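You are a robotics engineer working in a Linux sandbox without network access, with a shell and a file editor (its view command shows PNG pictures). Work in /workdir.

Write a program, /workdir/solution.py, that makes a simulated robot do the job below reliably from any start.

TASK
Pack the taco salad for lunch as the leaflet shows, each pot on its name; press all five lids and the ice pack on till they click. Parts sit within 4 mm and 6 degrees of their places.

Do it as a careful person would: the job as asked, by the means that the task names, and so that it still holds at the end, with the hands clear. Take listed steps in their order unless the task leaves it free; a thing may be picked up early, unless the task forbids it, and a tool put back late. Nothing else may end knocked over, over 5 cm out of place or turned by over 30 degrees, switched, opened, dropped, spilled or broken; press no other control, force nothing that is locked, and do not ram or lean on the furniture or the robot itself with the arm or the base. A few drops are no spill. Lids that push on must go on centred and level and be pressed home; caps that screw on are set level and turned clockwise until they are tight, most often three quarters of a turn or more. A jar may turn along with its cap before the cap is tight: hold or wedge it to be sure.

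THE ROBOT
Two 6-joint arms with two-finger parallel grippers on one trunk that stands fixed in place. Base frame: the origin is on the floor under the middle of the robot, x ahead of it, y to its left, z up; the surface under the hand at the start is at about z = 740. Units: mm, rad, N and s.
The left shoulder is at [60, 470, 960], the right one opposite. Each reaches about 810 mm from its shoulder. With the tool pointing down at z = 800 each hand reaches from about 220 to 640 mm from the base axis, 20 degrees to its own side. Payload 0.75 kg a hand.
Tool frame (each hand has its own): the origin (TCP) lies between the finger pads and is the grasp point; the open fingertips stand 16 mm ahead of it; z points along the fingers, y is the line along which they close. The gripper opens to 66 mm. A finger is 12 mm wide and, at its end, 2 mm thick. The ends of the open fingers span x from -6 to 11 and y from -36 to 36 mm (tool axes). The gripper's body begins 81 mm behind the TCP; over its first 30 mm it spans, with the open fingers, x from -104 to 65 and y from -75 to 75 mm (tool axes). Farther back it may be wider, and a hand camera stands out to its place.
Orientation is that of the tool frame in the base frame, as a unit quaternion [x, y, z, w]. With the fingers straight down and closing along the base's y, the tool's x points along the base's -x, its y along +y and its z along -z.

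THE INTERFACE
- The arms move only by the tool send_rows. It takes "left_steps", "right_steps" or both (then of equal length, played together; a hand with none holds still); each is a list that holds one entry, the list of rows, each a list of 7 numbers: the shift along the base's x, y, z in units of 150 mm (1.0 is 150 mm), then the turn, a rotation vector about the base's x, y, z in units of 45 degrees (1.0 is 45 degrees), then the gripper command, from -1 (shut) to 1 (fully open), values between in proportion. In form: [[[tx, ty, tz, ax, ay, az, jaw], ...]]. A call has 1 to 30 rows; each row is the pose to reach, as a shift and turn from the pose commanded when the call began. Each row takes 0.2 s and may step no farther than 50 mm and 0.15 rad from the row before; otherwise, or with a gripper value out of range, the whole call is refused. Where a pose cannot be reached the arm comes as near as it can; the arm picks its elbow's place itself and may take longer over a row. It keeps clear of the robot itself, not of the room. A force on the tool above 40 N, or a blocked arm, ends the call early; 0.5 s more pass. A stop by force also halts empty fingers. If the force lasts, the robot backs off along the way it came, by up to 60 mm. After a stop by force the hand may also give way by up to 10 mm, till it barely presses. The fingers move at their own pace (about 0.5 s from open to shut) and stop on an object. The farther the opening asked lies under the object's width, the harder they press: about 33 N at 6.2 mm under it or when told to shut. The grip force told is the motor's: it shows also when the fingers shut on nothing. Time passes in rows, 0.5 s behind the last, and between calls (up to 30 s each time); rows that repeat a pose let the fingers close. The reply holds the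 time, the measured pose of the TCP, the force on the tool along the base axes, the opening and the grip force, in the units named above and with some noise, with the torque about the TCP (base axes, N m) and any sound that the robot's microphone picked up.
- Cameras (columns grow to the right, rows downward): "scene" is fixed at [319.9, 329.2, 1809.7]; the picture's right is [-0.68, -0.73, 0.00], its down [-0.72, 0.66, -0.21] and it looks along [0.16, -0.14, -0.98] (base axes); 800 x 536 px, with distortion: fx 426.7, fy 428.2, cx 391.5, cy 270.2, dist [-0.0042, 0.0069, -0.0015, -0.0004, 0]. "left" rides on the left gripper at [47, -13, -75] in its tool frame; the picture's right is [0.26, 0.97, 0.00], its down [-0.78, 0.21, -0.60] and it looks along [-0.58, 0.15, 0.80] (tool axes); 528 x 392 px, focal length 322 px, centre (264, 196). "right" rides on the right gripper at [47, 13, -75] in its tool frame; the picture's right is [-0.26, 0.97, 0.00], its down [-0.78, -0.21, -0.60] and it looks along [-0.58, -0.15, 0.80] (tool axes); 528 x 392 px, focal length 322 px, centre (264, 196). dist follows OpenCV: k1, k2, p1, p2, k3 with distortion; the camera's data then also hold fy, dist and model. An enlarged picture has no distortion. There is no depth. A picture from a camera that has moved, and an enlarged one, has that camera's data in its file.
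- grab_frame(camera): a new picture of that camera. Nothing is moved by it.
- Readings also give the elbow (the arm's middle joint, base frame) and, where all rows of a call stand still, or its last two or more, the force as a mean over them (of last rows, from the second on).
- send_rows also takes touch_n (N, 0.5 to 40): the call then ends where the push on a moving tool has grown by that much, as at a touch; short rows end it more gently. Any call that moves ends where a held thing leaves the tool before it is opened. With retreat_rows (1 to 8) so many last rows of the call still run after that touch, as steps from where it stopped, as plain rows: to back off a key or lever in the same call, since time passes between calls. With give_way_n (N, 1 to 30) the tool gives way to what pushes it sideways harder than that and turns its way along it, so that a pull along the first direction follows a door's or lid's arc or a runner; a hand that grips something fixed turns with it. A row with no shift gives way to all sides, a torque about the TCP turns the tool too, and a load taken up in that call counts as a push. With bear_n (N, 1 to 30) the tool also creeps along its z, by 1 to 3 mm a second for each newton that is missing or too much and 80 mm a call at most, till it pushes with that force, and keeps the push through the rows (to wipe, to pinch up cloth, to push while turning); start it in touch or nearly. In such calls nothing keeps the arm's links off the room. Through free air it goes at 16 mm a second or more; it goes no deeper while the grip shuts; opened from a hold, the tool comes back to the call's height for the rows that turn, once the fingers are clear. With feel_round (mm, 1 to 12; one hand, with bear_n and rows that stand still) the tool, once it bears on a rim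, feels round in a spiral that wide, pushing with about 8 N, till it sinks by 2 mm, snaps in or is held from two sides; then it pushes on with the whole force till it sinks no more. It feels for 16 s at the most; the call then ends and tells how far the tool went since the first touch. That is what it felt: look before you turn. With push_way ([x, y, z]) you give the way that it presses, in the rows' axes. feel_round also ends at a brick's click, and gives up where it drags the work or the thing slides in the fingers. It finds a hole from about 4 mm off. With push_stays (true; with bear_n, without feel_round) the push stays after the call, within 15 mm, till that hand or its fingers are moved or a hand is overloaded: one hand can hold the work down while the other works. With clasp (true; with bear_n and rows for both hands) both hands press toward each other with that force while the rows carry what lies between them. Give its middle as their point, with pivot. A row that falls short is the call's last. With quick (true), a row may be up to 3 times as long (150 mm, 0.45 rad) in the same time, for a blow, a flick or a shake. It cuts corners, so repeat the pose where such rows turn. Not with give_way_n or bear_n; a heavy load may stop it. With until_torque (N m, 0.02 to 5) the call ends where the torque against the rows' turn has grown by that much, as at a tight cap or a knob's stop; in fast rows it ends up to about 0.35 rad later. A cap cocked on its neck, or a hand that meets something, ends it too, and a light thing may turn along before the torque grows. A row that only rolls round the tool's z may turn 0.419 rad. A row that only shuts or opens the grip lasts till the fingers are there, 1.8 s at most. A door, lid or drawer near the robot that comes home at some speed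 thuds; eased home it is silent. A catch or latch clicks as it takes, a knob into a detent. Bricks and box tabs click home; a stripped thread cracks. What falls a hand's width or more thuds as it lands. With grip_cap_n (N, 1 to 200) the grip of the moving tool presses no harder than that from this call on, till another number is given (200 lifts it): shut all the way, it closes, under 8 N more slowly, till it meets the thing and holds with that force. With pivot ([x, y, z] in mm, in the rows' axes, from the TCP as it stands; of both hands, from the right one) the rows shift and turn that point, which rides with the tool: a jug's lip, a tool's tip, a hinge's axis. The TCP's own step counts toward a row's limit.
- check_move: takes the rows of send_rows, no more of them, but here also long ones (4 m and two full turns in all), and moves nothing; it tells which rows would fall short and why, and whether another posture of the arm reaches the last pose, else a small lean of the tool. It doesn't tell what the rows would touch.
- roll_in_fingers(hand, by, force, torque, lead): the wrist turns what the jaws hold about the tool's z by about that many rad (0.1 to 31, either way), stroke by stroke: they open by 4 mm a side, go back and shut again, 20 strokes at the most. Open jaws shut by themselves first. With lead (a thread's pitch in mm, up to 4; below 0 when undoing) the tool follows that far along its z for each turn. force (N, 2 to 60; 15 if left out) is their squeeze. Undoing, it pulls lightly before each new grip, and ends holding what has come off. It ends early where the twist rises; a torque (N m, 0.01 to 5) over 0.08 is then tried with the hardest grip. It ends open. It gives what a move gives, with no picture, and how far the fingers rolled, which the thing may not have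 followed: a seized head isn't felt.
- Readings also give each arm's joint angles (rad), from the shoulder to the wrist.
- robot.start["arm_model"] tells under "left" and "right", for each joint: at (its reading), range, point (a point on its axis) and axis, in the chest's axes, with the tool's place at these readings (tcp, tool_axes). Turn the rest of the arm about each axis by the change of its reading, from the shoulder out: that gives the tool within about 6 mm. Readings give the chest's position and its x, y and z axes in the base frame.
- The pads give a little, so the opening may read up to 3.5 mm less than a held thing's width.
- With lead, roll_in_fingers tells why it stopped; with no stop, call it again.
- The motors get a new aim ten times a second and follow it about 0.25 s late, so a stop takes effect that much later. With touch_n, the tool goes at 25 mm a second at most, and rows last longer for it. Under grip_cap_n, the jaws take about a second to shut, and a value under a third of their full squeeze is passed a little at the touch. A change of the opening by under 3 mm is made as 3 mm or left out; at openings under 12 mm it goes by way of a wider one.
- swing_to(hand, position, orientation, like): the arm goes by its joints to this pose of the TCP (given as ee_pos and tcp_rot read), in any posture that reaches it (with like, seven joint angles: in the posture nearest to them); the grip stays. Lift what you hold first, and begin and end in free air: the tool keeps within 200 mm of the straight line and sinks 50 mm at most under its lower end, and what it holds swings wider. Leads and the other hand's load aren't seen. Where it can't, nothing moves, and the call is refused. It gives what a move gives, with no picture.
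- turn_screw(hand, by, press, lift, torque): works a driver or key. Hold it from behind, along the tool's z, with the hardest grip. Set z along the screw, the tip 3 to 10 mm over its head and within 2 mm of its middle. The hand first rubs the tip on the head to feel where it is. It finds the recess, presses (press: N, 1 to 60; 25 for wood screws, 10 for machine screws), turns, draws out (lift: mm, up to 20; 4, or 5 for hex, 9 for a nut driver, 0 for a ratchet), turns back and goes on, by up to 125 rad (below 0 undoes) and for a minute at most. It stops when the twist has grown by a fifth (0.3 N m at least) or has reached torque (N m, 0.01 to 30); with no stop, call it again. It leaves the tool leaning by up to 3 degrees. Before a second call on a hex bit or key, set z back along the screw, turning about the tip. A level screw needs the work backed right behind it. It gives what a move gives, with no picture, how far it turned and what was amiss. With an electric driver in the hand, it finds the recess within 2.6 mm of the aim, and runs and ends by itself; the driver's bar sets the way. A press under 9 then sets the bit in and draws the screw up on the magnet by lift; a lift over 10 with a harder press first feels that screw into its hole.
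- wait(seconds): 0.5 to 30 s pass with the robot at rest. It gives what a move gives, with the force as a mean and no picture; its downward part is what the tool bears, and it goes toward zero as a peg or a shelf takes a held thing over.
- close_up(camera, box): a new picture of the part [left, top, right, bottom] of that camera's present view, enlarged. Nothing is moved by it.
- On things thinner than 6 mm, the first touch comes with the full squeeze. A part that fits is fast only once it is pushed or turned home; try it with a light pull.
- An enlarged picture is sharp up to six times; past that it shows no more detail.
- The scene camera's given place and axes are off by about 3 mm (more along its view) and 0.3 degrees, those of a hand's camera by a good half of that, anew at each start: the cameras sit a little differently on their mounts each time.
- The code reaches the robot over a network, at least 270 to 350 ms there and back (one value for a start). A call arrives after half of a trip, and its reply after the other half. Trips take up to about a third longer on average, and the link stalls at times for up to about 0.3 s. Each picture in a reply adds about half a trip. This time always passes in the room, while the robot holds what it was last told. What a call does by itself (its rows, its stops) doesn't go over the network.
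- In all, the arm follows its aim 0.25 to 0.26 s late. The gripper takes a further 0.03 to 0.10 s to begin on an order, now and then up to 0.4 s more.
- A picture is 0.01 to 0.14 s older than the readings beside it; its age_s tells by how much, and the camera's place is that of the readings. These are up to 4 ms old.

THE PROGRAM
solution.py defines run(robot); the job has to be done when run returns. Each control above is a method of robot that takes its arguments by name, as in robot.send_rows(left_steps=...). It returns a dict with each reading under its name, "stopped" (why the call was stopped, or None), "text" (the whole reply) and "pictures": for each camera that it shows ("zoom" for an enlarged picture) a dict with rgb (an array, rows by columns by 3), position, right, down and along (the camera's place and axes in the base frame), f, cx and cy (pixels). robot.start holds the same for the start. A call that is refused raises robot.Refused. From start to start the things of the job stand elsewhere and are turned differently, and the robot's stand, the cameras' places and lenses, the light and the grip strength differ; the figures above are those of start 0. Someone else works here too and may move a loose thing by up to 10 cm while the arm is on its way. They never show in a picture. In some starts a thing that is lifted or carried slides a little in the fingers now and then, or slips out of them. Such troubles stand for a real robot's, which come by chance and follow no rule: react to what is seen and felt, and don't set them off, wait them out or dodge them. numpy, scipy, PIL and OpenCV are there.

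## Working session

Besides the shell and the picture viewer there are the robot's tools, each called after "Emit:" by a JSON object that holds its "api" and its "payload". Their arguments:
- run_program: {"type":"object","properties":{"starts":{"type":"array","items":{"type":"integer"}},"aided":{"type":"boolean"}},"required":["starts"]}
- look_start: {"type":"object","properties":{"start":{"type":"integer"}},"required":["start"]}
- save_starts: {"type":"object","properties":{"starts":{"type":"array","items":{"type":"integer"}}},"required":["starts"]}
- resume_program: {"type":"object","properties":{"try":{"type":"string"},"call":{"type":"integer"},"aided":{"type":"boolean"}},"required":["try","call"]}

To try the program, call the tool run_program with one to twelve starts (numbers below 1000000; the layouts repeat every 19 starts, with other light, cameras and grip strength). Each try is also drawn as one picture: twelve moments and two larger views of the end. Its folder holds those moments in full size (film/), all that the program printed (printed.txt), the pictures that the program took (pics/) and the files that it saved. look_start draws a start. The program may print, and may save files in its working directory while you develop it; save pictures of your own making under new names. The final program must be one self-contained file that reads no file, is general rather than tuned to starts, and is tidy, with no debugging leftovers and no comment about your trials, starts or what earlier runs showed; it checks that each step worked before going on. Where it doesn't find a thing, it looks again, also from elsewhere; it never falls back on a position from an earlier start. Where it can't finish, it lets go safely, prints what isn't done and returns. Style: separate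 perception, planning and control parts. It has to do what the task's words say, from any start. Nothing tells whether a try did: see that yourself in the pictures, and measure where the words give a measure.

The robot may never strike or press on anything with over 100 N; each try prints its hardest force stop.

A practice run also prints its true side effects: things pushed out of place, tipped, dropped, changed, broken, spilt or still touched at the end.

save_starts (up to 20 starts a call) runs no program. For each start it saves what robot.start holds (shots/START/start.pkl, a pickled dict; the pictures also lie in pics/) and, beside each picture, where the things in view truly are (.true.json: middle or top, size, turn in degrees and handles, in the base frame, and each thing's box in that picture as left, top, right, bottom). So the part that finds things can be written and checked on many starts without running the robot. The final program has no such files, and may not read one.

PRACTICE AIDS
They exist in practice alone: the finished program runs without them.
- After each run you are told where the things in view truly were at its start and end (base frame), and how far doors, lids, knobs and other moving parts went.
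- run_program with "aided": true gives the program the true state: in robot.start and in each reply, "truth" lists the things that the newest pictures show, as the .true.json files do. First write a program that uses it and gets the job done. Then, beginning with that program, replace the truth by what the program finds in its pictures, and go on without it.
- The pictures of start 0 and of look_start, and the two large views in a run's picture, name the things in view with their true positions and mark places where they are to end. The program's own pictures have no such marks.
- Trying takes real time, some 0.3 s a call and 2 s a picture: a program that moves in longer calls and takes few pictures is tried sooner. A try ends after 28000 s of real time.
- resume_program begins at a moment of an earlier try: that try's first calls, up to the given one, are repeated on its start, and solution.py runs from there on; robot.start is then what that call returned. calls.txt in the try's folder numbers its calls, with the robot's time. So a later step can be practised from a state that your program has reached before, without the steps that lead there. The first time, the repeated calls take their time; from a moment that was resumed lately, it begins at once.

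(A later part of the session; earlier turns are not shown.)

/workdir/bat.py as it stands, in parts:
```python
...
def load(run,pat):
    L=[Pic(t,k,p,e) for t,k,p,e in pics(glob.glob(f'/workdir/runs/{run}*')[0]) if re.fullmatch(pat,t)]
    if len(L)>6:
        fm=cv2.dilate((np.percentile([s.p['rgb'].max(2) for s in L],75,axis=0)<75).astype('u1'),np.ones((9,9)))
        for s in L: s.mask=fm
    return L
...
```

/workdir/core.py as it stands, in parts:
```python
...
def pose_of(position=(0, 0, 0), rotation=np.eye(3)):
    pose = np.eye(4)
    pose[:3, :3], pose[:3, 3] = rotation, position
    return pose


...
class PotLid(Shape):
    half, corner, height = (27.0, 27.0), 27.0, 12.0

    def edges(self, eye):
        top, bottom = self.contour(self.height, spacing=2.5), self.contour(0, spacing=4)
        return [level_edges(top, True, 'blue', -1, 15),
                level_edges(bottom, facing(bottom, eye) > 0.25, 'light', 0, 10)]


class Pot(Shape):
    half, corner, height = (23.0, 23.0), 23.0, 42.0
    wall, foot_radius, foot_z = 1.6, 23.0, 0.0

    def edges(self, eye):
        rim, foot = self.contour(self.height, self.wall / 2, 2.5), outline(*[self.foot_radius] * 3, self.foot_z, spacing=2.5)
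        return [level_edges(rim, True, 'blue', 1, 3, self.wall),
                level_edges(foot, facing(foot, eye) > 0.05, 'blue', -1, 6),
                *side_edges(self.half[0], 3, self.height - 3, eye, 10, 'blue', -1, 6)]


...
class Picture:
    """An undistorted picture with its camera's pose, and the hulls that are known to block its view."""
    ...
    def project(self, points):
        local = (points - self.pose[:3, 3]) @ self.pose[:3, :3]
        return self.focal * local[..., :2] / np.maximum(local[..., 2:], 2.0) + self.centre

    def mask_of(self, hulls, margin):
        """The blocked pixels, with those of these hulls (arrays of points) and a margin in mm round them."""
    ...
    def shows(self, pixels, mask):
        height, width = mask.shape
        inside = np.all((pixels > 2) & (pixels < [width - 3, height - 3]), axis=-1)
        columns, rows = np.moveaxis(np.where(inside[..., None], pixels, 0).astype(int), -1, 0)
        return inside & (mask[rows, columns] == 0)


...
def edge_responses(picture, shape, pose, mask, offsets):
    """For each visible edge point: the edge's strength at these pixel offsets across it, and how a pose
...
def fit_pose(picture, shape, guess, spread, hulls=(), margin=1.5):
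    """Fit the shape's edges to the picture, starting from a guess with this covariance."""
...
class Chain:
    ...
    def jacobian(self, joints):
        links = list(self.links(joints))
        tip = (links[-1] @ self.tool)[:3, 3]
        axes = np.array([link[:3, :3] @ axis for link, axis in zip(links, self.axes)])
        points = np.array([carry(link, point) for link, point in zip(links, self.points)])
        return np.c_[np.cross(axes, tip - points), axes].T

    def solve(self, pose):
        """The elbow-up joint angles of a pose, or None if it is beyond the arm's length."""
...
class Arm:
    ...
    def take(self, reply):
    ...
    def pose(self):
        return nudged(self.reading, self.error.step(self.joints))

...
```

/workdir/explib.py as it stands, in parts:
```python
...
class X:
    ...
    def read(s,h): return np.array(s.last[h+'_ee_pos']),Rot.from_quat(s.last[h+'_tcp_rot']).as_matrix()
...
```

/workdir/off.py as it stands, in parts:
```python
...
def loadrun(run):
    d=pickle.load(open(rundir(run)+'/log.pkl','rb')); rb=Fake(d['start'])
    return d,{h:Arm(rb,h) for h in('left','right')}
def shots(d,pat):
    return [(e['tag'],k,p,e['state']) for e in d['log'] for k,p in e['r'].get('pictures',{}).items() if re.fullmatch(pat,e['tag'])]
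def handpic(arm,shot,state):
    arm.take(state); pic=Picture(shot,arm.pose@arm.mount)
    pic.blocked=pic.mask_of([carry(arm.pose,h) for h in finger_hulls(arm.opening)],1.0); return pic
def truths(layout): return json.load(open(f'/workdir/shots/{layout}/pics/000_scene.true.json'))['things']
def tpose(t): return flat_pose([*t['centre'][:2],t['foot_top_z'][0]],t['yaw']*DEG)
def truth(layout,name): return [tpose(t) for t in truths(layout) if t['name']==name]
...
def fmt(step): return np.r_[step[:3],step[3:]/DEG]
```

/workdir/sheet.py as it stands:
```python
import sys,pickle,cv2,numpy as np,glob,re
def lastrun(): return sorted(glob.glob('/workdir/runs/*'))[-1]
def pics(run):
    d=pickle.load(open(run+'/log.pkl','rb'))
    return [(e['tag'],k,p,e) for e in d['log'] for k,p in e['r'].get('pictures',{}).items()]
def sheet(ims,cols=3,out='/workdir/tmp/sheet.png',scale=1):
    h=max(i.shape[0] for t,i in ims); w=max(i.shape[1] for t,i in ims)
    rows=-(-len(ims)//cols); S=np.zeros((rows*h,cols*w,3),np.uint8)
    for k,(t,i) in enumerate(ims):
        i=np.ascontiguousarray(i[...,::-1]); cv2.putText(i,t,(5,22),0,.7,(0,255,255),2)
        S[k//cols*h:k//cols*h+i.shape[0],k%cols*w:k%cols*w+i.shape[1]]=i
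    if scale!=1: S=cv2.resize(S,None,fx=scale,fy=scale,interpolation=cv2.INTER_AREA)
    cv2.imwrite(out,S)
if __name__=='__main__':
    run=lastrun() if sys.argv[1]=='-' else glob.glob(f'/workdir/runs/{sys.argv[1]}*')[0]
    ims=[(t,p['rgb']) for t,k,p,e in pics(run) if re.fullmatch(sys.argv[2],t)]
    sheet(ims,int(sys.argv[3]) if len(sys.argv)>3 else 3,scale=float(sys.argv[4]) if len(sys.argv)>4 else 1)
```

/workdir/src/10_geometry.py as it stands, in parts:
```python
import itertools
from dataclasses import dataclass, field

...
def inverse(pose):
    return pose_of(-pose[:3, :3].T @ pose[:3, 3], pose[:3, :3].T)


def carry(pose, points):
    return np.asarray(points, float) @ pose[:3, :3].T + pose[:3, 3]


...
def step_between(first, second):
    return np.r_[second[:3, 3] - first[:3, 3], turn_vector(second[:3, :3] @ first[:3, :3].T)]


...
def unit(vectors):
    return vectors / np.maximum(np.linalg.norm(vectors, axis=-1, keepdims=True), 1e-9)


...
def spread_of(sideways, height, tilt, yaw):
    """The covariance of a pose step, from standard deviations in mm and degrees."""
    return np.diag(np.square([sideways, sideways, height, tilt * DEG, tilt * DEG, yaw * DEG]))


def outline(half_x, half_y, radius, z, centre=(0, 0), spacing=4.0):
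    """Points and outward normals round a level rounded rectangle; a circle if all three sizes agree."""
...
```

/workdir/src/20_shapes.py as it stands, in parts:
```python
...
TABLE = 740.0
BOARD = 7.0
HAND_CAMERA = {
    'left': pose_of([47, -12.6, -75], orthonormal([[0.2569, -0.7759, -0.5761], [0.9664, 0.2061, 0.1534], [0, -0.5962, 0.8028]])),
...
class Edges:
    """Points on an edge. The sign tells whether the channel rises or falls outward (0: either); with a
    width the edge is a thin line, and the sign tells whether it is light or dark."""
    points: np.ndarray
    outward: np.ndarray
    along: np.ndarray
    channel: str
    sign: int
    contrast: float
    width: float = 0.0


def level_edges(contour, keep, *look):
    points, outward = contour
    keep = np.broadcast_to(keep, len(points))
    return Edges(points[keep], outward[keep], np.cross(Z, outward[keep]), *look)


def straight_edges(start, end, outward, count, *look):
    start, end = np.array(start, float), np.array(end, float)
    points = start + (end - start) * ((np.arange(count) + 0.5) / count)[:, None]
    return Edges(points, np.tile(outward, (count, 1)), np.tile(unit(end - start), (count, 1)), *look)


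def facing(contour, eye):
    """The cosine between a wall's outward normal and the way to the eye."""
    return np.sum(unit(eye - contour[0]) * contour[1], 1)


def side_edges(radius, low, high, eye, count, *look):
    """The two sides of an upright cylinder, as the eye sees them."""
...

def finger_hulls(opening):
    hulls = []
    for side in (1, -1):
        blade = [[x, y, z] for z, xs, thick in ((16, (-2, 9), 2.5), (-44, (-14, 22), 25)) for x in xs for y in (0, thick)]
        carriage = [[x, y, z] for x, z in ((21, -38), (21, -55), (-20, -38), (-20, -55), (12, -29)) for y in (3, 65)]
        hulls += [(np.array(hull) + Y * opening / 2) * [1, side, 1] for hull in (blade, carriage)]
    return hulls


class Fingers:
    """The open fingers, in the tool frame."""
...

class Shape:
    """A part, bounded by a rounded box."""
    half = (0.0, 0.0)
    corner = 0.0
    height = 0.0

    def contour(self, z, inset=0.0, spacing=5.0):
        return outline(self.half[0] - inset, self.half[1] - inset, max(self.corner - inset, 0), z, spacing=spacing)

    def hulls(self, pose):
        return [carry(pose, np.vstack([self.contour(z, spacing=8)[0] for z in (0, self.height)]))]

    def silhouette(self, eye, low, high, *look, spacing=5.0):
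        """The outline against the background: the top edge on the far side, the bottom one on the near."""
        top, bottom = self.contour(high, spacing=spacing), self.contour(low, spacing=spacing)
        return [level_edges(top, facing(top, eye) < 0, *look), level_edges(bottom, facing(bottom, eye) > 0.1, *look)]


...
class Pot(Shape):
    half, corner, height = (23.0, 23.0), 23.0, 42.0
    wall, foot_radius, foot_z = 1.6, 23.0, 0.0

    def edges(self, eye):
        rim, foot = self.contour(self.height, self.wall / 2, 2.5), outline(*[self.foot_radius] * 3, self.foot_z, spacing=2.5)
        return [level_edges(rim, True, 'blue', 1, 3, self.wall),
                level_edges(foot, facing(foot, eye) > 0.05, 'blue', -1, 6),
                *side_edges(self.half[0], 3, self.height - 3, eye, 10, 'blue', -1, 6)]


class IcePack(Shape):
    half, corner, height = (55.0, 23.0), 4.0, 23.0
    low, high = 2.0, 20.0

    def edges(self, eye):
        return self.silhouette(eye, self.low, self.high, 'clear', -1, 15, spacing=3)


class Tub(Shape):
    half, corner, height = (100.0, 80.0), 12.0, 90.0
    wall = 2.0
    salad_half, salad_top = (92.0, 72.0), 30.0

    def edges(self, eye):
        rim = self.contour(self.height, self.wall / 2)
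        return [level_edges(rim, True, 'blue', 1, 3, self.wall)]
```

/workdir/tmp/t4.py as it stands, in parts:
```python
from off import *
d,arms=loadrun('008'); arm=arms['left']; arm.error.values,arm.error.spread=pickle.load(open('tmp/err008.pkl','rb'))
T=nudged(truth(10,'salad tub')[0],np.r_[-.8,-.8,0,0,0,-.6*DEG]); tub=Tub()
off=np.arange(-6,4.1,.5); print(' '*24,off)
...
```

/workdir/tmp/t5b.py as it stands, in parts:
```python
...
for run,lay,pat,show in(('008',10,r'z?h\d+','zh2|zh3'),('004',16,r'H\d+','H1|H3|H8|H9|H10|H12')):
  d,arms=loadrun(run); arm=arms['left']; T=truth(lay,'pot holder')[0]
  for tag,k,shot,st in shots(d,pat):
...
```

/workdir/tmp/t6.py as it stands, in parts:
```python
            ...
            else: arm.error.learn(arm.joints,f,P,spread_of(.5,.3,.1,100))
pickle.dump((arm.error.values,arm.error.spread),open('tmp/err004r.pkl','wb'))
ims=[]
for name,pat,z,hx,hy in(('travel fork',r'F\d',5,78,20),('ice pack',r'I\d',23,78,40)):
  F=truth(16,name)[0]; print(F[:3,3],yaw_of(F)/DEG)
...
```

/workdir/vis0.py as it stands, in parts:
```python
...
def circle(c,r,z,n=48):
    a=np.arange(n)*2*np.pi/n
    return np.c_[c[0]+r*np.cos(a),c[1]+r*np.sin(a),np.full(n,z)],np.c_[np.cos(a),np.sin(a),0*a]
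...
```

View /workdir/tmp/sheet.png

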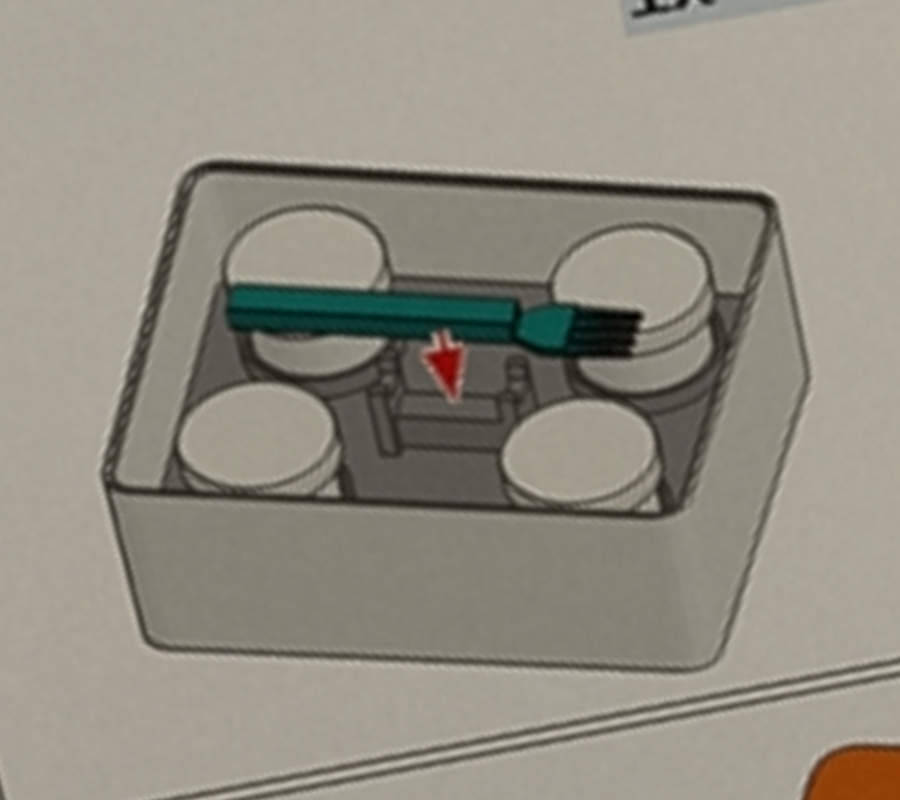

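```bash
cd /workdir && python3 - <<'EOF'
s=open('src/20_shapes.py').read()
a=s.index("class IcePack(Shape):")
s=s[:a]+'''class IcePack(Shape):
    half, corner, height, rounding = (55.0, 23.0), 4.0, 22.0, 4.0

    def edges(self, eye):
        return rounded_edges(self.half, self.height, self.rounding, (0, 0), eye, 'clear', -1, 15)


class Fork(Shape):
    """The tines point along x."""
    half, corner, height, rounding = (68.0, 11.0), 2.0, 11.0, 2.5
    handle_half, handle_middle = (48.0, 6.0), -20.0
    head_low, head_high = 4.5, 6.5

    def edges(self, eye):
        edges = rounded_edges(self.handle_half, self.height, self.rounding, (self.handle_middle, 0), eye, 'teal', -1, 15)
        neck = self.handle_middle + self.handle_half[0]
        edges = [edge.where(edge.points[:, 0] < neck - 3) for edge in edges]
        for side in (1, -1):
            z = self.head_low if side * eye[1] > self.half[1] else self.head_high
            corners = np.array([[neck + 1.5, 5.5, z], [neck + 10, 11, z], [neck + 18, 11, z], [66, 10, z]]) * [1, side, 1]
            edges += [straight_edges(start, end, side * Y, 5, 'teal', -1, 15) for start, end in zip(corners, corners[1:])]
        return edges

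    def hulls(self, pose):
        handle = [outline(*self.handle_half, 2, z, (self.handle_middle, 0), 8)[0] for z in (0, self.height)]
        head = outline(20, self.half[1], 2, self.head_high, (48, 0), 8)[0]
        return [carry(pose, np.vstack(handle)), carry(pose, head)]


class Tub(Shape):
    half, corner, height = (100.0, 80.0), 10.0, 90.0
    wall = 2.0
    salad_half, salad_top = (92.0, 72.0), 30.0
    ledge = 40.0

    def edges(self, eye):
        rim, middle, foot = self.contour(self.height), self.contour(self.height, self.wall / 2), self.contour(0)
        return [level_edges(rim, facing(rim, eye) < -0.1, 'blue', 0, 5),
                level_edges(middle, facing(middle, eye) > 0, 'blue', 1, 5, self.wall),
                level_edges(foot, facing(foot, eye) > 0.1, 'blue', -1, 12)]

    def hulls(self, pose):
        return []
'''
s=s.replace('''    width: float = 0.0


''','''    width: float = 0.0

    def where(self, keep):
        return replace(self, points=self.points[keep], outward=self.outward[keep], along=self.along[keep])


''',1)
s=s.replace('''def finger_hulls(opening):''','''def rounded_edges(half, height, radius, centre, eye, *look):
    """The outline of a box with rounded edges, as the eye sees it."""
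    edges = []
    for z, up in ((height - radius, 1), (radius, -1)):
        points, outward = outline(half[0] - radius, half[1] - radius, 0, z, centre, 3)
        grazing = unit(np.cross(np.cross(Z, outward), eye - points))
        grazing *= np.sign(np.sum(grazing * outward, 1))[:, None]
        edges.append(level_edges((points + radius * grazing, outward), up * grazing[:, 2] > 0, *look))
    return edges


def finger_hulls(opening):''')
open('src/20_shapes.py','w').write(s)
g=open('src/10_geometry.py').read().replace("dataclass, field","dataclass, field, replace"); open('src/10_geometry.py','w').write(g)
EOF
cat >> off.py <<'EOF'
from scipy.optimize import least_squares
def tune(shape,names,views,rounds=3,common=None):
    """views: [pic,pose,spread,hulls]; names: attr or attr[i]. common: spread of a step shared by all views"""
    def get(n): return eval('shape.'+n)
    def put(n,v):
        if '[' in n: a,i=n[:-1].split('['); t=list(getattr(shape,a)); t[int(i)]=v; setattr(shape,a,tuple(t))
        else: setattr(shape,n,v)
    for rd in range(rounds):
        H=np.eye(len(names))*.3; g=np.zeros(len(names)); rs=[]
        for pic,T,S,hulls in views:
            f=fit_pose(pic,shape,T,S,hulls)
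            if f.support<.5 or f.sought<25: continue
            mask=pic.mask_of(hulls,1.5); offs=np.arange(-3,3.1,.25); resp,sl=edge_responses(pic,shape,f.pose,mask,offs)
            k=resp.argmax(1); r=offs[k]; w=(resp.max(1)>.7)/(1+(r/1.)**2)**2; rs.append(abs(r[w>0]))
            eye=carry(inverse(f.pose),pic.pose[:3,3]); pts=lambda:np.vstack([e.points for e in shape.edges(eye)])
            P0=pts(); W=carry(f.pose,P0); seen=pic.shows(pic.project(W),mask)&((W-pic.pose[:3,3])@pic.pose[:3,2]>20); J=[]
            for n in names:
                v=get(n); put(n,v+1e-5); P1=pts(); put(n,v)
                J.append((((P1-P0)/1e-5@f.pose[:3,:3].T)[seen]*sl[:,:3]).sum(1) if P1.shape==P0.shape else 0*r)
            J=np.array(J).T; K=np.linalg.inv(S); A=sl.T@(sl*w[:,None])+K; B=J.T@(sl*w[:,None]); gp=sl.T@(w*r)+K@step_between(f.pose,T)
            H+=J.T@(J*w[:,None])-B@np.linalg.solve(A,B.T); g+=J.T@(w*r)-B@np.linalg.solve(A,gp)
        dx=np.linalg.solve(H,g)
        for n,e in zip(names,dx): put(n,get(n)+e)
        print({n:round(float(get(n)),2) for n in names},len(rs),'mean px',np.concatenate(rs).mean().round(3))
    print('sd',np.sqrt(np.diag(np.linalg.inv(H))))
EOF
cat > tmp/t7.py <<'EOF'
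from off import *
d,arms=loadrun('004'); arm=arms['right']; arm.error.values,arm.error.spread=pickle.load(open('tmp/err004r.pkl','rb'))
S=spread_of(1,.2,.1,1)
def views(pat,poses): return [(handpic(arm,s,st),P,S,()) for t,k,s,st in shots(d,pat) for P in poses]
tune(IcePack(),['half[0]','half[1]','height','rounding'],views(r'[IFL]\d',truth(16,'ice pack')),4)
tune(Fork(),['handle_half[0]','handle_half[1]','height','rounding','head_low','head_high','handle_middle'],views(r'[IFL]\d',truth(16,'travel fork')),4)
class PL(PotLid):
    top_in,bot_in,bot_z=0.,0.,0.
    def edges(self, eye):
        top, bottom = self.contour(self.height,self.top_in, spacing=2.5), self.contour(self.bot_z,self.bot_in, spacing=4)
        return [level_edges(top, True, 'blue', -1, 15), level_edges(bottom, facing(bottom, eye) > 0.25, 'light', 0, 10)]
tune(PL(),['height','top_in','bot_in'],views(r'[IFL]\d',truth(16,'pot lid')),3)
d,arms=loadrun('008'); arm=arms['left']; arm.error.values,arm.error.spread=pickle.load(open('tmp/err008.pkl','rb'))
tune(Tub(),['half[0]','half[1]','height','corner','wall'],views(r't\d|p[3-4]',truth(10,'salad tub')),4)
class P2(Pot):
    r,side=22.2,23.
    def edges(self, eye):
        rim, foot = outline(*[self.r]*3,self.height,spacing=2.5), outline(*[self.foot_radius] * 3, self.foot_z, spacing=2.5)
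        return [level_edges(rim, True, 'blue', 1, 3, self.wall), level_edges(foot, facing(foot, eye) > 0.05, 'blue', -1, 6), *side_edges(self.side, 3, self.height - 3, eye, 10, 'blue', -1, 6)]
tune(P2(),['r','side','height','foot_radius','foot_z'],views(r'z?p[0-8]',[tpose(t) for t in truths(10) if t['name'].endswith(' pot')]),3)
EOF
./r tmp/t7.py
```

```text
Traceback (most recent call last):
  File "/workdir/tmp/t7.py", line 5, in <module>
    tune(IcePack(),['half[0]','half[1]','height','rounding'],views(r'[IFL]\d',truth(16,'ice pack')),4)
    ~~~~^^^^^^^^^^^^^^^^^^^^^^^^^^^^^^^^^^^^^^^^^^^^^^^^^^^^^^^^^^^^^^^^^^^^^^^^^^^^^^^^^^^^^^^^^^^^^^
  File "/workdir/off.py", line 48, in tune
    v=get(n); put(n,v+1e-5); P1=pts(); put(n,v)
  File "/workdir/off.py", line 34, in get
    def get(n): return eval('shape.'+n)
                       ~~~~^^^^^^^^^^^^
  File "<string>", line 1, in <module>
NameError: name 'shape' is not defined. Did you mean: 'Shape'?
```

```bash
cd /workdir && sed -i "s/return eval('shape.'+n)/return eval('s.'+n,dict(s=shape))/" off.py && ./r tmp/t7.py
```

```text
{'half[0]': 54.97, 'half[1]': 23.0, 'height': 22.49, 'rounding': 4.77} 5 mean px 0.277
{'half[0]': 54.94, 'half[1]': 23.0, 'height': 22.77, 'rounding': 5.1} 5 mean px 0.221
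{'half[0]': 54.92, 'half[1]': 23.0, 'height': 22.88, 'rounding': 5.21} 5 mean px 0.214
{'half[0]': 54.92, 'half[1]': 23.02, 'height': 22.92, 'rounding': 5.3} 5 mean px 0.214
sd [ 0.18  0.18  0.7   0.96]
{'handle_half[0]': 47.56, 'handle_half[1]': 5.88, 'height': 11.64, 'rounding': 3.98, 'head_low': 2.82, 'head_high': 4.38, 'handle_middle': -20.25} 9 mean px 1.129
{'handle_half[0]': 47.19, 'handle_half[1]': 5.7, 'height': 11.8, 'rounding': 3.96, 'head_low': 2.23, 'head_high': 3.59, 'handle_middle': -20.34} 9 mean px 0.475
{'handle_half[0]': 47.04, 'handle_half[1]': 5.61, 'height': 11.7, 'rounding': 3.71, 'head_low': 2.03, 'head_high': 3.31, 'handle_middle': -20.4} 9 mean px 0.344
{'handle_half[0]': 46.96, 'handle_half[1]': 5.53, 'height': 11.61, 'rounding': 3.45, 'head_low': 1.95, 'head_high': 3.17, 'handle_middle': -20.43} 9 mean px 0.328
sd [ 0.25  0.17  0.66  0.79  0.43  0.34  0.42]
{'height': 11.93, 'top_in': 0.27, 'bot_in': 0.27} 32 mean px 0.58
{'height': 11.91, 'top_in': 0.36, 'bot_in': 0.35} 32 mean px 0.399
{'height': 11.9, 'top_in': 0.38, 'bot_in': 0.38} 32 mean px 0.377
sd [ 0.11  0.03  0.11]
{'half[0]': 99.97, 'half[1]': 79.99, 'height': 89.61, 'corner': 10.79, 'wall': 2.11} 10 mean px 0.434
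{'half[0]': 100.0, 'half[1]': 79.99, 'height': 89.55, 'corner': 11.08, 'wall': 2.12} 10 mean px 0.396
{'half[0]': 100.01, 'half[1]': 80.0, 'height': 89.53, 'corner': 11.24, 'wall': 2.14} 10 mean px 0.398
{'half[0]': 100.03, 'half[1]': 80.01, 'height': 89.52, 'corner': 11.37, 'wall': 2.17} 10 mean px 0.389
sd [ 0.29  0.23  0.33  0.44  0.32]
{'r': 22.3, 'side': 23.02, 'height': 41.46, 'foot_radius': 22.96, 'foot_z': 0.64} 32 mean px 0.528
{'r': 22.32, 'side': 23.01, 'height': 41.41, 'foot_radius': 22.98, 'foot_z': 0.88} 32 mean px 0.262
{'r': 22.32, 'side': 23.01, 'height': 41.4, 'foot_radius': 22.99, 'foot_z': 0.97} 32 mean px 0.245
sd [ 0.04  0.05  0.22  0.06  0.33]
```

```bash
cd /workdir && python3 - <<'EOF'
s=open('src/20_shapes.py').read()
s=s.replace("(55.0, 23.0), 4.0, 22.0, 4.0","(55.0, 23.0), 5.0, 22.6, 5.0")
s=s.replace("(68.0, 11.0), 2.0, 11.0, 2.5","(68.0, 11.0), 2.0, 11.3, 2.8").replace("(48.0, 6.0), -20.0","(47.0, 5.5), -20.5").replace("head_low, head_high = 4.5, 6.5","head_low, head_high = 1.7, 3.0")
s=s.replace("[[neck + 1.5, 5.5, z], [neck + 10, 11, z], [neck + 18, 11, z], [66, 10, z]]","[[29.5, 5.7, z], [38, 11, z], [46, 11, z], [66, 10, z]]")
s=s.replace("(27.0, 27.0), 27.0, 12.0","(26.65, 26.65), 26.65, 11.9")
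s=s.replace("(23.0, 23.0), 23.0, 42.0\n    wall, foot_radius, foot_z = 1.6, 23.0, 0.0","(23.0, 23.0), 23.0, 41.6\n    wall = 1.4")
s=s.replace("outline(*[self.foot_radius] * 3, self.foot_z, spacing=2.5)","self.contour(0.8, spacing=2.5)")
s=s.replace("(100.0, 80.0), 10.0, 90.0","(100.0, 80.0), 11.5, 89.7")
open('src/20_shapes.py','w').write(s)
EOF
cat > tmp/t8.py <<'EOF'
from off import *
ims=[]
for lay in range(19):
    im=np.full((270,380,3),255,'u1'); px=lambda p:np.c_[(620-p[:,1])/3,(900-p[:,0])/3].astype(np.int32)
    for s in(470,-470):
        for r in(585,670): cv2.circle(im,tuple(px(np.array([[60,s]]))[0]),r//3,(200,200,200) if r>600 else (120,120,255),1)
    for t in sorted(truths(lay),key=lambda t:t['centre'][2]):
        h=np.array(t['size'][:2])/2; r=h[0] if h[0]==h[1] else 2
        col={'salad tub':(0,160,0),'tub lid':(255,120,0),'pot holder':(0,0,0),'ice pack':(0,0,255),'travel fork':(0,170,170),'pot lid':(120,120,120),'prep board':(200,170,120)}.get(t['name'],(220,0,0))
        cv2.polylines(im,[px(carry(tpose(t),outline(*h,r,0,spacing=2)[0]))],True,col,2)
    cv2.putText(im,str(lay),(5,260),0,.8,(0,0,0),2); im[-1]=im[:,-1]=0; ims.append(('',im))
sheet(ims,5)
EOF
./r tmp/t8.py
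```

```text
(no output)
```

View /workdir/tmp/sheet.png

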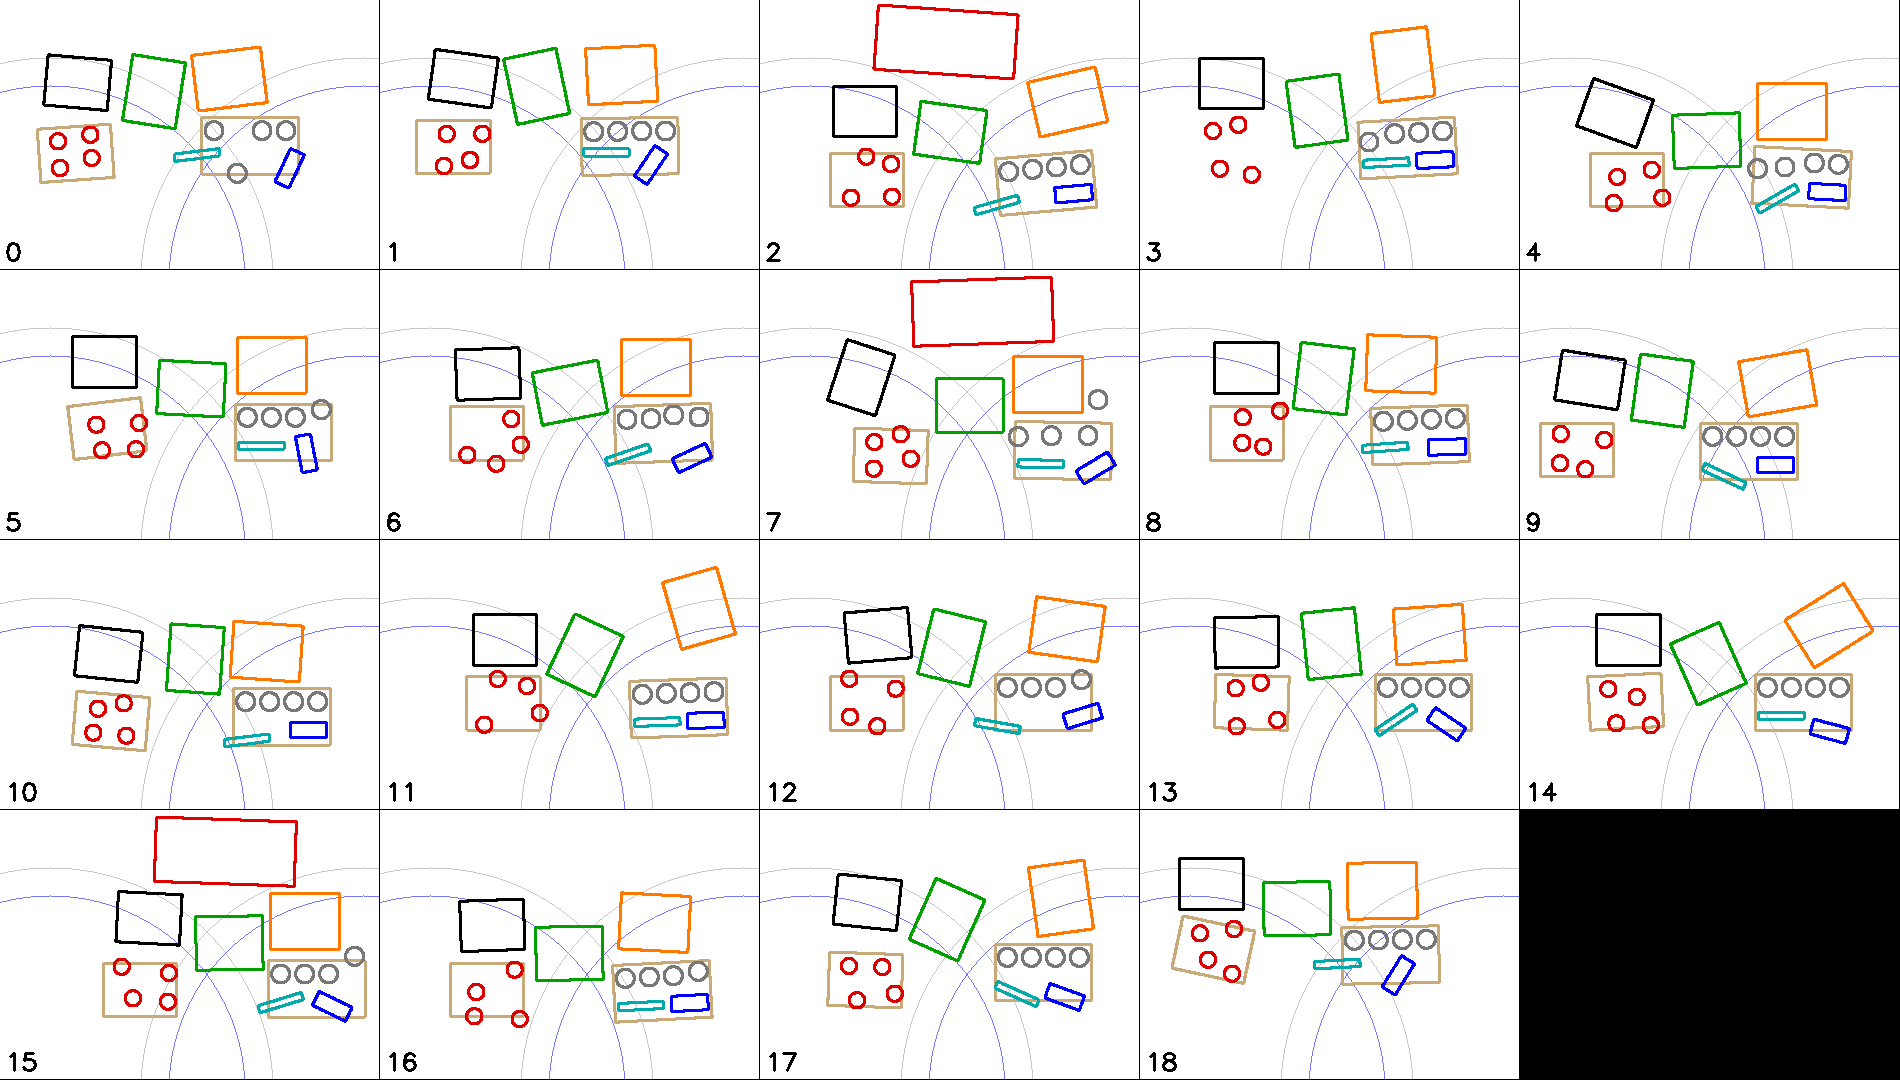

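```bash
cd /workdir && python3 - <<'EOF'
s=open('src/20_shapes.py').read()
a=s.index("class Shape:")
s=s[:a]+'''def box_distance(points, half, corner, height, centre=(0, 0), wall=None):
    """The signed distance from an upright box with rounded corners, or from its wall alone."""
    beyond = np.abs(points[..., :2] - centre) - half + corner
    sideways = np.linalg.norm(np.maximum(beyond, 0), axis=-1) + np.minimum(beyond.max(-1), 0) - corner
    if wall:
        sideways = np.abs(sideways + wall / 2) - wall / 2
    above = points[..., 2] - height
    return np.hypot(np.maximum(sideways, 0), np.maximum(above, 0)) + np.minimum(np.maximum(sideways, above), 0)


class Shape:
    """A part, bounded by a rounded box."""
    half = (0.0, 0.0)
    corner = 0.0
    height = 0.0
    turns = (0.0, np.pi)            # the turns about z that leave it looking the same

    def contour(self, z, inset=0.0, spacing=5.0):
        return outline(self.half[0] - inset, self.half[1] - inset, max(self.corner - inset, 0), z, spacing=spacing)

    def distance(self, points):
        return box_distance(points, self.half, self.corner, self.height)

    def hulls(self, pose):
        return [carry(pose, np.vstack([self.contour(z, spacing=8)[0] for z in (0, self.height)]))]

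    def silhouette(self, eye, *look, spacing=5.0):
        """The outline against the background: the top edge on the far side, the bottom one on the near."""
        top, bottom = self.contour(self.height, spacing=spacing), self.contour(0, spacing=spacing)
        return [level_edges(top, facing(top, eye) < 0, *look), level_edges(bottom, facing(bottom, eye) > 0.1, *look)]


class Holder(Shape):
    """The labels read along x."""
    half, corner, height = (95.5, 75.5), 10.5, 2.2
    wells = np.array([[-55, 42], [55, 42], [-55, -42], [55, -42]], float)
    ring_inner, ring_outer, ring_top = 23.5, 26.9, 11.6
    label_half, label_shift, label_z = (21.2, 7.8), 3.0, 2.8
    bar_half, bar_top = (19.0, 5.7), 19.0
    post_x, post_half, cradle_floor, post_top = 22.0, (3.0, 10.5), 30.0, 37.5

    def edges(self, eye):
        edges = self.silhouette(eye, 'light', 1, 12, spacing=7)
        for well in self.wells:
            label = outline(*self.label_half, 0, self.label_z, well + [0, self.label_shift])
            over_ring = label[0] + (eye - label[0]) * (self.ring_top - self.label_z) / (eye[2] - self.label_z)
            open_view = np.linalg.norm(over_ring[:, :2] - well, axis=1) < self.ring_inner - 1
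            inner = outline(*[self.ring_inner] * 3, self.ring_top, well, 7)
            outer = outline(*[self.ring_outer] * 3, self.ring_top, well, 7)
            foot = outline(*[self.ring_outer] * 3, self.height, well, 7)
            edges += [level_edges(label, open_view, 'light', -1, 25),
                      level_edges(inner, facing(inner, eye) < -0.2, 'light', 1, 4),
                      level_edges(outer, facing(outer, eye) > 0.2, 'light', -1, 4),
                      level_edges(foot, facing(foot, eye) > 0.2, 'light', 1, 4)]
        return edges

    def distance(self, points):
        folded = np.concatenate([np.abs(points[..., :2]), points[..., 2:]], -1)
        return np.min([super().distance(points), box_distance(points, self.bar_half, 0, self.bar_top),
                       box_distance(folded, self.post_half, 0, self.post_top, (self.post_x, 0)),
                       box_distance(folded, [self.ring_outer] * 2, self.ring_outer, self.ring_top, self.wells[1])], 0)


class TubLid(Shape):
    half, corner, height = (104.0, 84.0), 13.3, 11.1
    frame_half, frame_corner, frame_wall, frame_top = (58.45, 26.65), 7.5, 3.0, 21.2

    def frame(self, z, inset=0.0):
        return outline(self.frame_half[0] - inset, self.frame_half[1] - inset, self.frame_corner - inset, z)

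    def edges(self, eye):
        top = self.contour(self.height)
        edges = self.silhouette(eye, 'orange', -1, 15)
        edges.append(level_edges(top, facing(top, eye) > 0.2, 'light', -1, 6))
        for z, sign in ((self.frame_top, -1), (self.height, 1)):
            outer, inner = self.frame(z), self.frame(z, self.frame_wall)
            edges += [level_edges(outer, facing(outer, eye) > 0.2, 'light', sign, 5),
                      level_edges(inner, facing(inner, eye) < -0.2, 'light', -sign, 5)]
        return edges

    def distance(self, points):
        frame = box_distance(points, self.frame_half, self.frame_corner, self.frame_top, wall=self.frame_wall)
        return np.minimum(super().distance(points), frame)


class PotLid(Shape):
    half, corner, height = (26.65, 26.65), 26.65, 11.9
    turns = np.arange(24) * np.pi / 12

    def edges(self, eye):
        top, bottom = self.contour(self.height, spacing=2.5), self.contour(0, spacing=4)
        return [level_edges(top, True, 'blue', -1, 15),
                level_edges(bottom, facing(bottom, eye) > 0.25, 'light', 0, 10)]


class Pot(Shape):
    half, corner, height = (23.0, 23.0), 23.0, 41.6
    turns = PotLid.turns
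    wall = 1.4

    def edges(self, eye):
        rim, foot = self.contour(self.height, self.wall / 2, 2.5), self.contour(0.8, spacing=2.5)
        return [level_edges(rim, True, 'blue', 1, 3, self.wall),
                level_edges(foot, facing(foot, eye) > 0.05, 'blue', -1, 6),
                *side_edges(self.half[0], 3, self.height - 3, eye, 10, 'blue', -1, 6)]


class IcePack(Shape):
    half, corner, height = (55.0, 23.0), 5.0, 22.6

    def edges(self, eye):
        return rounded_edges(self.half, self.height, self.corner, (0, 0), eye, 'clear', -1, 15)


class Fork(Shape):
    """The tines point along x."""
    half, corner, height = (68.0, 11.0), 2.8, 11.3
    turns = (0.0,)
    handle_half, handle_middle = (47.0, 5.5), (-20.5, 0)
    head_half, head_middle, head_top = (20.0, 11.0), (48.0, 0), 3.0

    def edges(self, eye):
        handle = rounded_edges(self.handle_half, self.height, self.corner, self.handle_middle, eye, 'teal', -1, 15)
        edges = [edge.where(edge.points[:, 0] < 23) for edge in handle]
        for side in (1, -1):
            z = self.head_top / 2 if side * eye[1] > self.half[1] else self.head_top
            corners = np.array([[29.5, 5.7, z], [38, 11, z], [46, 11, z], [66, 10, z]]) * [1, side, 1]
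            edges += [straight_edges(start, end, side * Y, 5, 'teal', -1, 15) for start, end in zip(corners, corners[1:])]
        return edges

    def distance(self, points):
        return np.minimum(box_distance(points, self.handle_half, 0, self.height, self.handle_middle),
                          box_distance(points, self.head_half, 0, self.head_top, self.head_middle))

    def hulls(self, pose):
        boxes = (self.handle_half, self.handle_middle, self.height), (self.head_half, self.head_middle, self.head_top)
        return [carry(pose, np.vstack([outline(*half, 0, z, middle)[0] for z in (0, top)])) for half, middle, top in boxes]


class Tub(Shape):
    half, corner, height = (100.0, 80.0), 11.5, 89.7
    wall = 2.0
    ledge = 40.0                    # the height at which the holder rests

    def edges(self, eye):
        rim, middle, foot = self.contour(self.height), self.contour(self.height, self.wall / 2), self.contour(0)
        return [level_edges(rim, facing(rim, eye) < -0.1, 'blue', 0, 5),
                level_edges(middle, facing(middle, eye) > 0, 'blue', 1, 5, self.wall),
                level_edges(foot, facing(foot, eye) > 0.1, 'blue', -1, 12)]

    def distance(self, points):
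        return box_distance(points, self.half, self.corner, self.height, wall=self.wall)

    def hulls(self, pose):
        return []


class Board(Shape):
    corner, height = 12.0, 7.0

    def __init__(self, half):
        self.half = half

    def edges(self, eye):
        return self.silhouette(eye, 'light', 0, 5, spacing=8)


class Group(Shape):
    """Parts that sit on one another and may hide one another, as (shape, pose in the group's frame)."""

    def __init__(self, members):
        self.members = members

    def edges(self, eye):
        edges = []
        for index, (shape, pose) in enumerate(self.members):
            others = self.members[:index] + self.members[index + 1:]
            for edge in shape.edges(carry(inverse(pose), eye)):
                points = carry(pose, edge.points)
                rays = points[:, None] + unit(eye - points)[:, None] * np.arange(2, 60, 4)[:, None]
                seen = np.ones(len(points), bool)
                for other, place in others:
                    seen &= other.distance(carry(inverse(place), rays)).min(1) > 0
                edges.append(replace(edge, points=points, outward=edge.outward @ pose[:3, :3].T,
                                     along=edge.along @ pose[:3, :3].T).where(seen))
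        return edges


@dataclass(eq=False)
class Part:
    """A thing of the job. Once it is packed, its pose is kept in the frame of the part that it sits on."""
    name: str
    shape: Shape
    local: np.ndarray = None
    base: 'Part' = None

    @property
    def pose(self):
        return self.local if self.base is None else self.base.pose @ self.local

    @pose.setter
    def pose(self, pose):
        self.local = pose if self.base is None else inverse(self.base.pose) @ pose

    def rest_on(self, base):
        pose = self.pose
        self.base = base
        self.pose = pose

    def rides_on(self, other):
        return self is other or (self.base is not None and self.base.rides_on(other))

    def distance(self, points):
        return self.shape.distance(carry(inverse(self.pose), points))
'''
s=s.replace("BOARD = 7.0\n","")
open('src/20_shapes.py','w').write(s)
EOF
cat > tmp/t9.py <<'EOF'
from off import *
# joint stiffness: regress J^T F on (command - reading) ; finger-based mount
for run in('005','006','007_start10','007_start5','008'):
    d,arms=loadrun(run)
    for h,arm in arms.items():
        D=[];T=[]
        for e in d['log']:
            r=e['r']
            if h+'_mean force' not in r or r.get('stopped'): continue
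            arm.take(r); qc=arm.chain.solve(pose_of(*e['cmd'][h]))
            if qc is None or abs(qc-arm.joints).max()>.12: continue
            D.append(qc-arm.joints); T.append(arm.chain.jacobian(arm.joints).T@np.r_[arm.force,np.array(r[h+'_wrist_torque'])*1000]/1000)
        if len(D)>12:
            D,T=np.array(D),np.array(T); print(run,h,len(D),'kp',np.array([-np.polyfit(D[:,j],T[:,j],1)[0] for j in range(6)]).round(0),'r',np.array([np.corrcoef(D[:,j],T[:,j])[0,1] for j in range(6)]))
for run in('004','007_start10','007_start5','008'):
    d,arms=loadrun(run)
    for h,arm in arms.items():
        S=[]
        for t,k,shot,st in shots(d,r'[a-zA-Z]+\d+'):
            if k!=h or st[h+'_gripper_width']<60: continue
            arm.take(st); f=fit_pose(Picture(shot,arm.mount),Fingers(arm.opening),np.eye(4),spread_of(1.5,1.5,.3,.3))
            if f.support>.6: S.append(np.r_[fmt(step_between(np.eye(4),f.pose)),f.support])
            if len(S)>7: break
        if S: print(run,h,len(S),np.mean(S,0),np.std(S,0))
EOF
./r tmp/t9.py
```

```text
005 left 54 kp [ 14.  16. 109.  12. -39.   2.] r [-0.31 -0.31 -0.74 -0.29  0.29 -0.3 ]
005 right 54 kp [   58.   118.   -38. -1493.    42.   -24.] r [-0.15 -0.19  0.1   0.11 -0.19  0.23]
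007_start10 left 53 kp [  1.  -1.  39.  -1. -20.   0.] r [-0.14  0.06 -0.69  0.15  0.51 -0.24]
007_start10 right 53 kp [ 4.  9. 29. -0. -1.  1.] r [-0.16 -0.46 -0.37  0.05  0.03 -0.27]
007_start5 left 52 kp [-2.  7.  8.  1.  2. -0.] r [ 0.15 -0.28 -0.11 -0.15 -0.04  0.02]
007_start5 right 53 kp [ 1. -1.  7. -1.  3.  1.] r [-0.06  0.04 -0.13  0.2  -0.06 -0.31]
008 left 16 kp [-1.  7.  8.  0.  2.  0.] r [ 0.1  -0.3  -0.08 -0.09 -0.04 -0.25]
008 right 31 kp [  9.   7. 156.  -3. -89.  -5.] r [-0.18 -0.45 -0.95  0.04  0.87  0.22]
004 left 8 [ 1.24 -1.53 -1.39 -0.02 -0.03  0.1   0.76] [ 0.02  0.02  0.06  0.02  0.02  0.01  0.06]
004 right 8 [ 3.07  0.59 -0.53  0.13  0.02  0.03  0.84] [ 0.01  0.01  0.07  0.01  0.01  0.01  0.02]
007_start10 left 8 [ 0.11 -0.44  0.31  0.02 -0.01 -0.05  0.84] [ 0.01  0.02  0.04  0.02  0.02  0.01  0.04]
007_start10 right 8 [-1.44 -1.15  0.63  0.06 -0.05 -0.    0.86] [ 0.01  0.01  0.03  0.01  0.01  0.01  0.01]
007_start5 left 8 [ 2.62 -0.64 -1.42 -0.15  0.2   0.11  0.81] [ 0.02  0.01  0.08  0.03  0.02  0.01  0.05]
007_start5 right 8 [-0.18 -0.11 -0.28  0.11  0.08 -0.02  0.85] [ 0.    0.01  0.03  0.01  0.01  0.01  0.01]
008 left 8 [ 0.11 -0.44  0.34  0.    0.01 -0.05  0.82] [ 0.01  0.02  0.05  0.02  0.03  0.02  0.02]
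```

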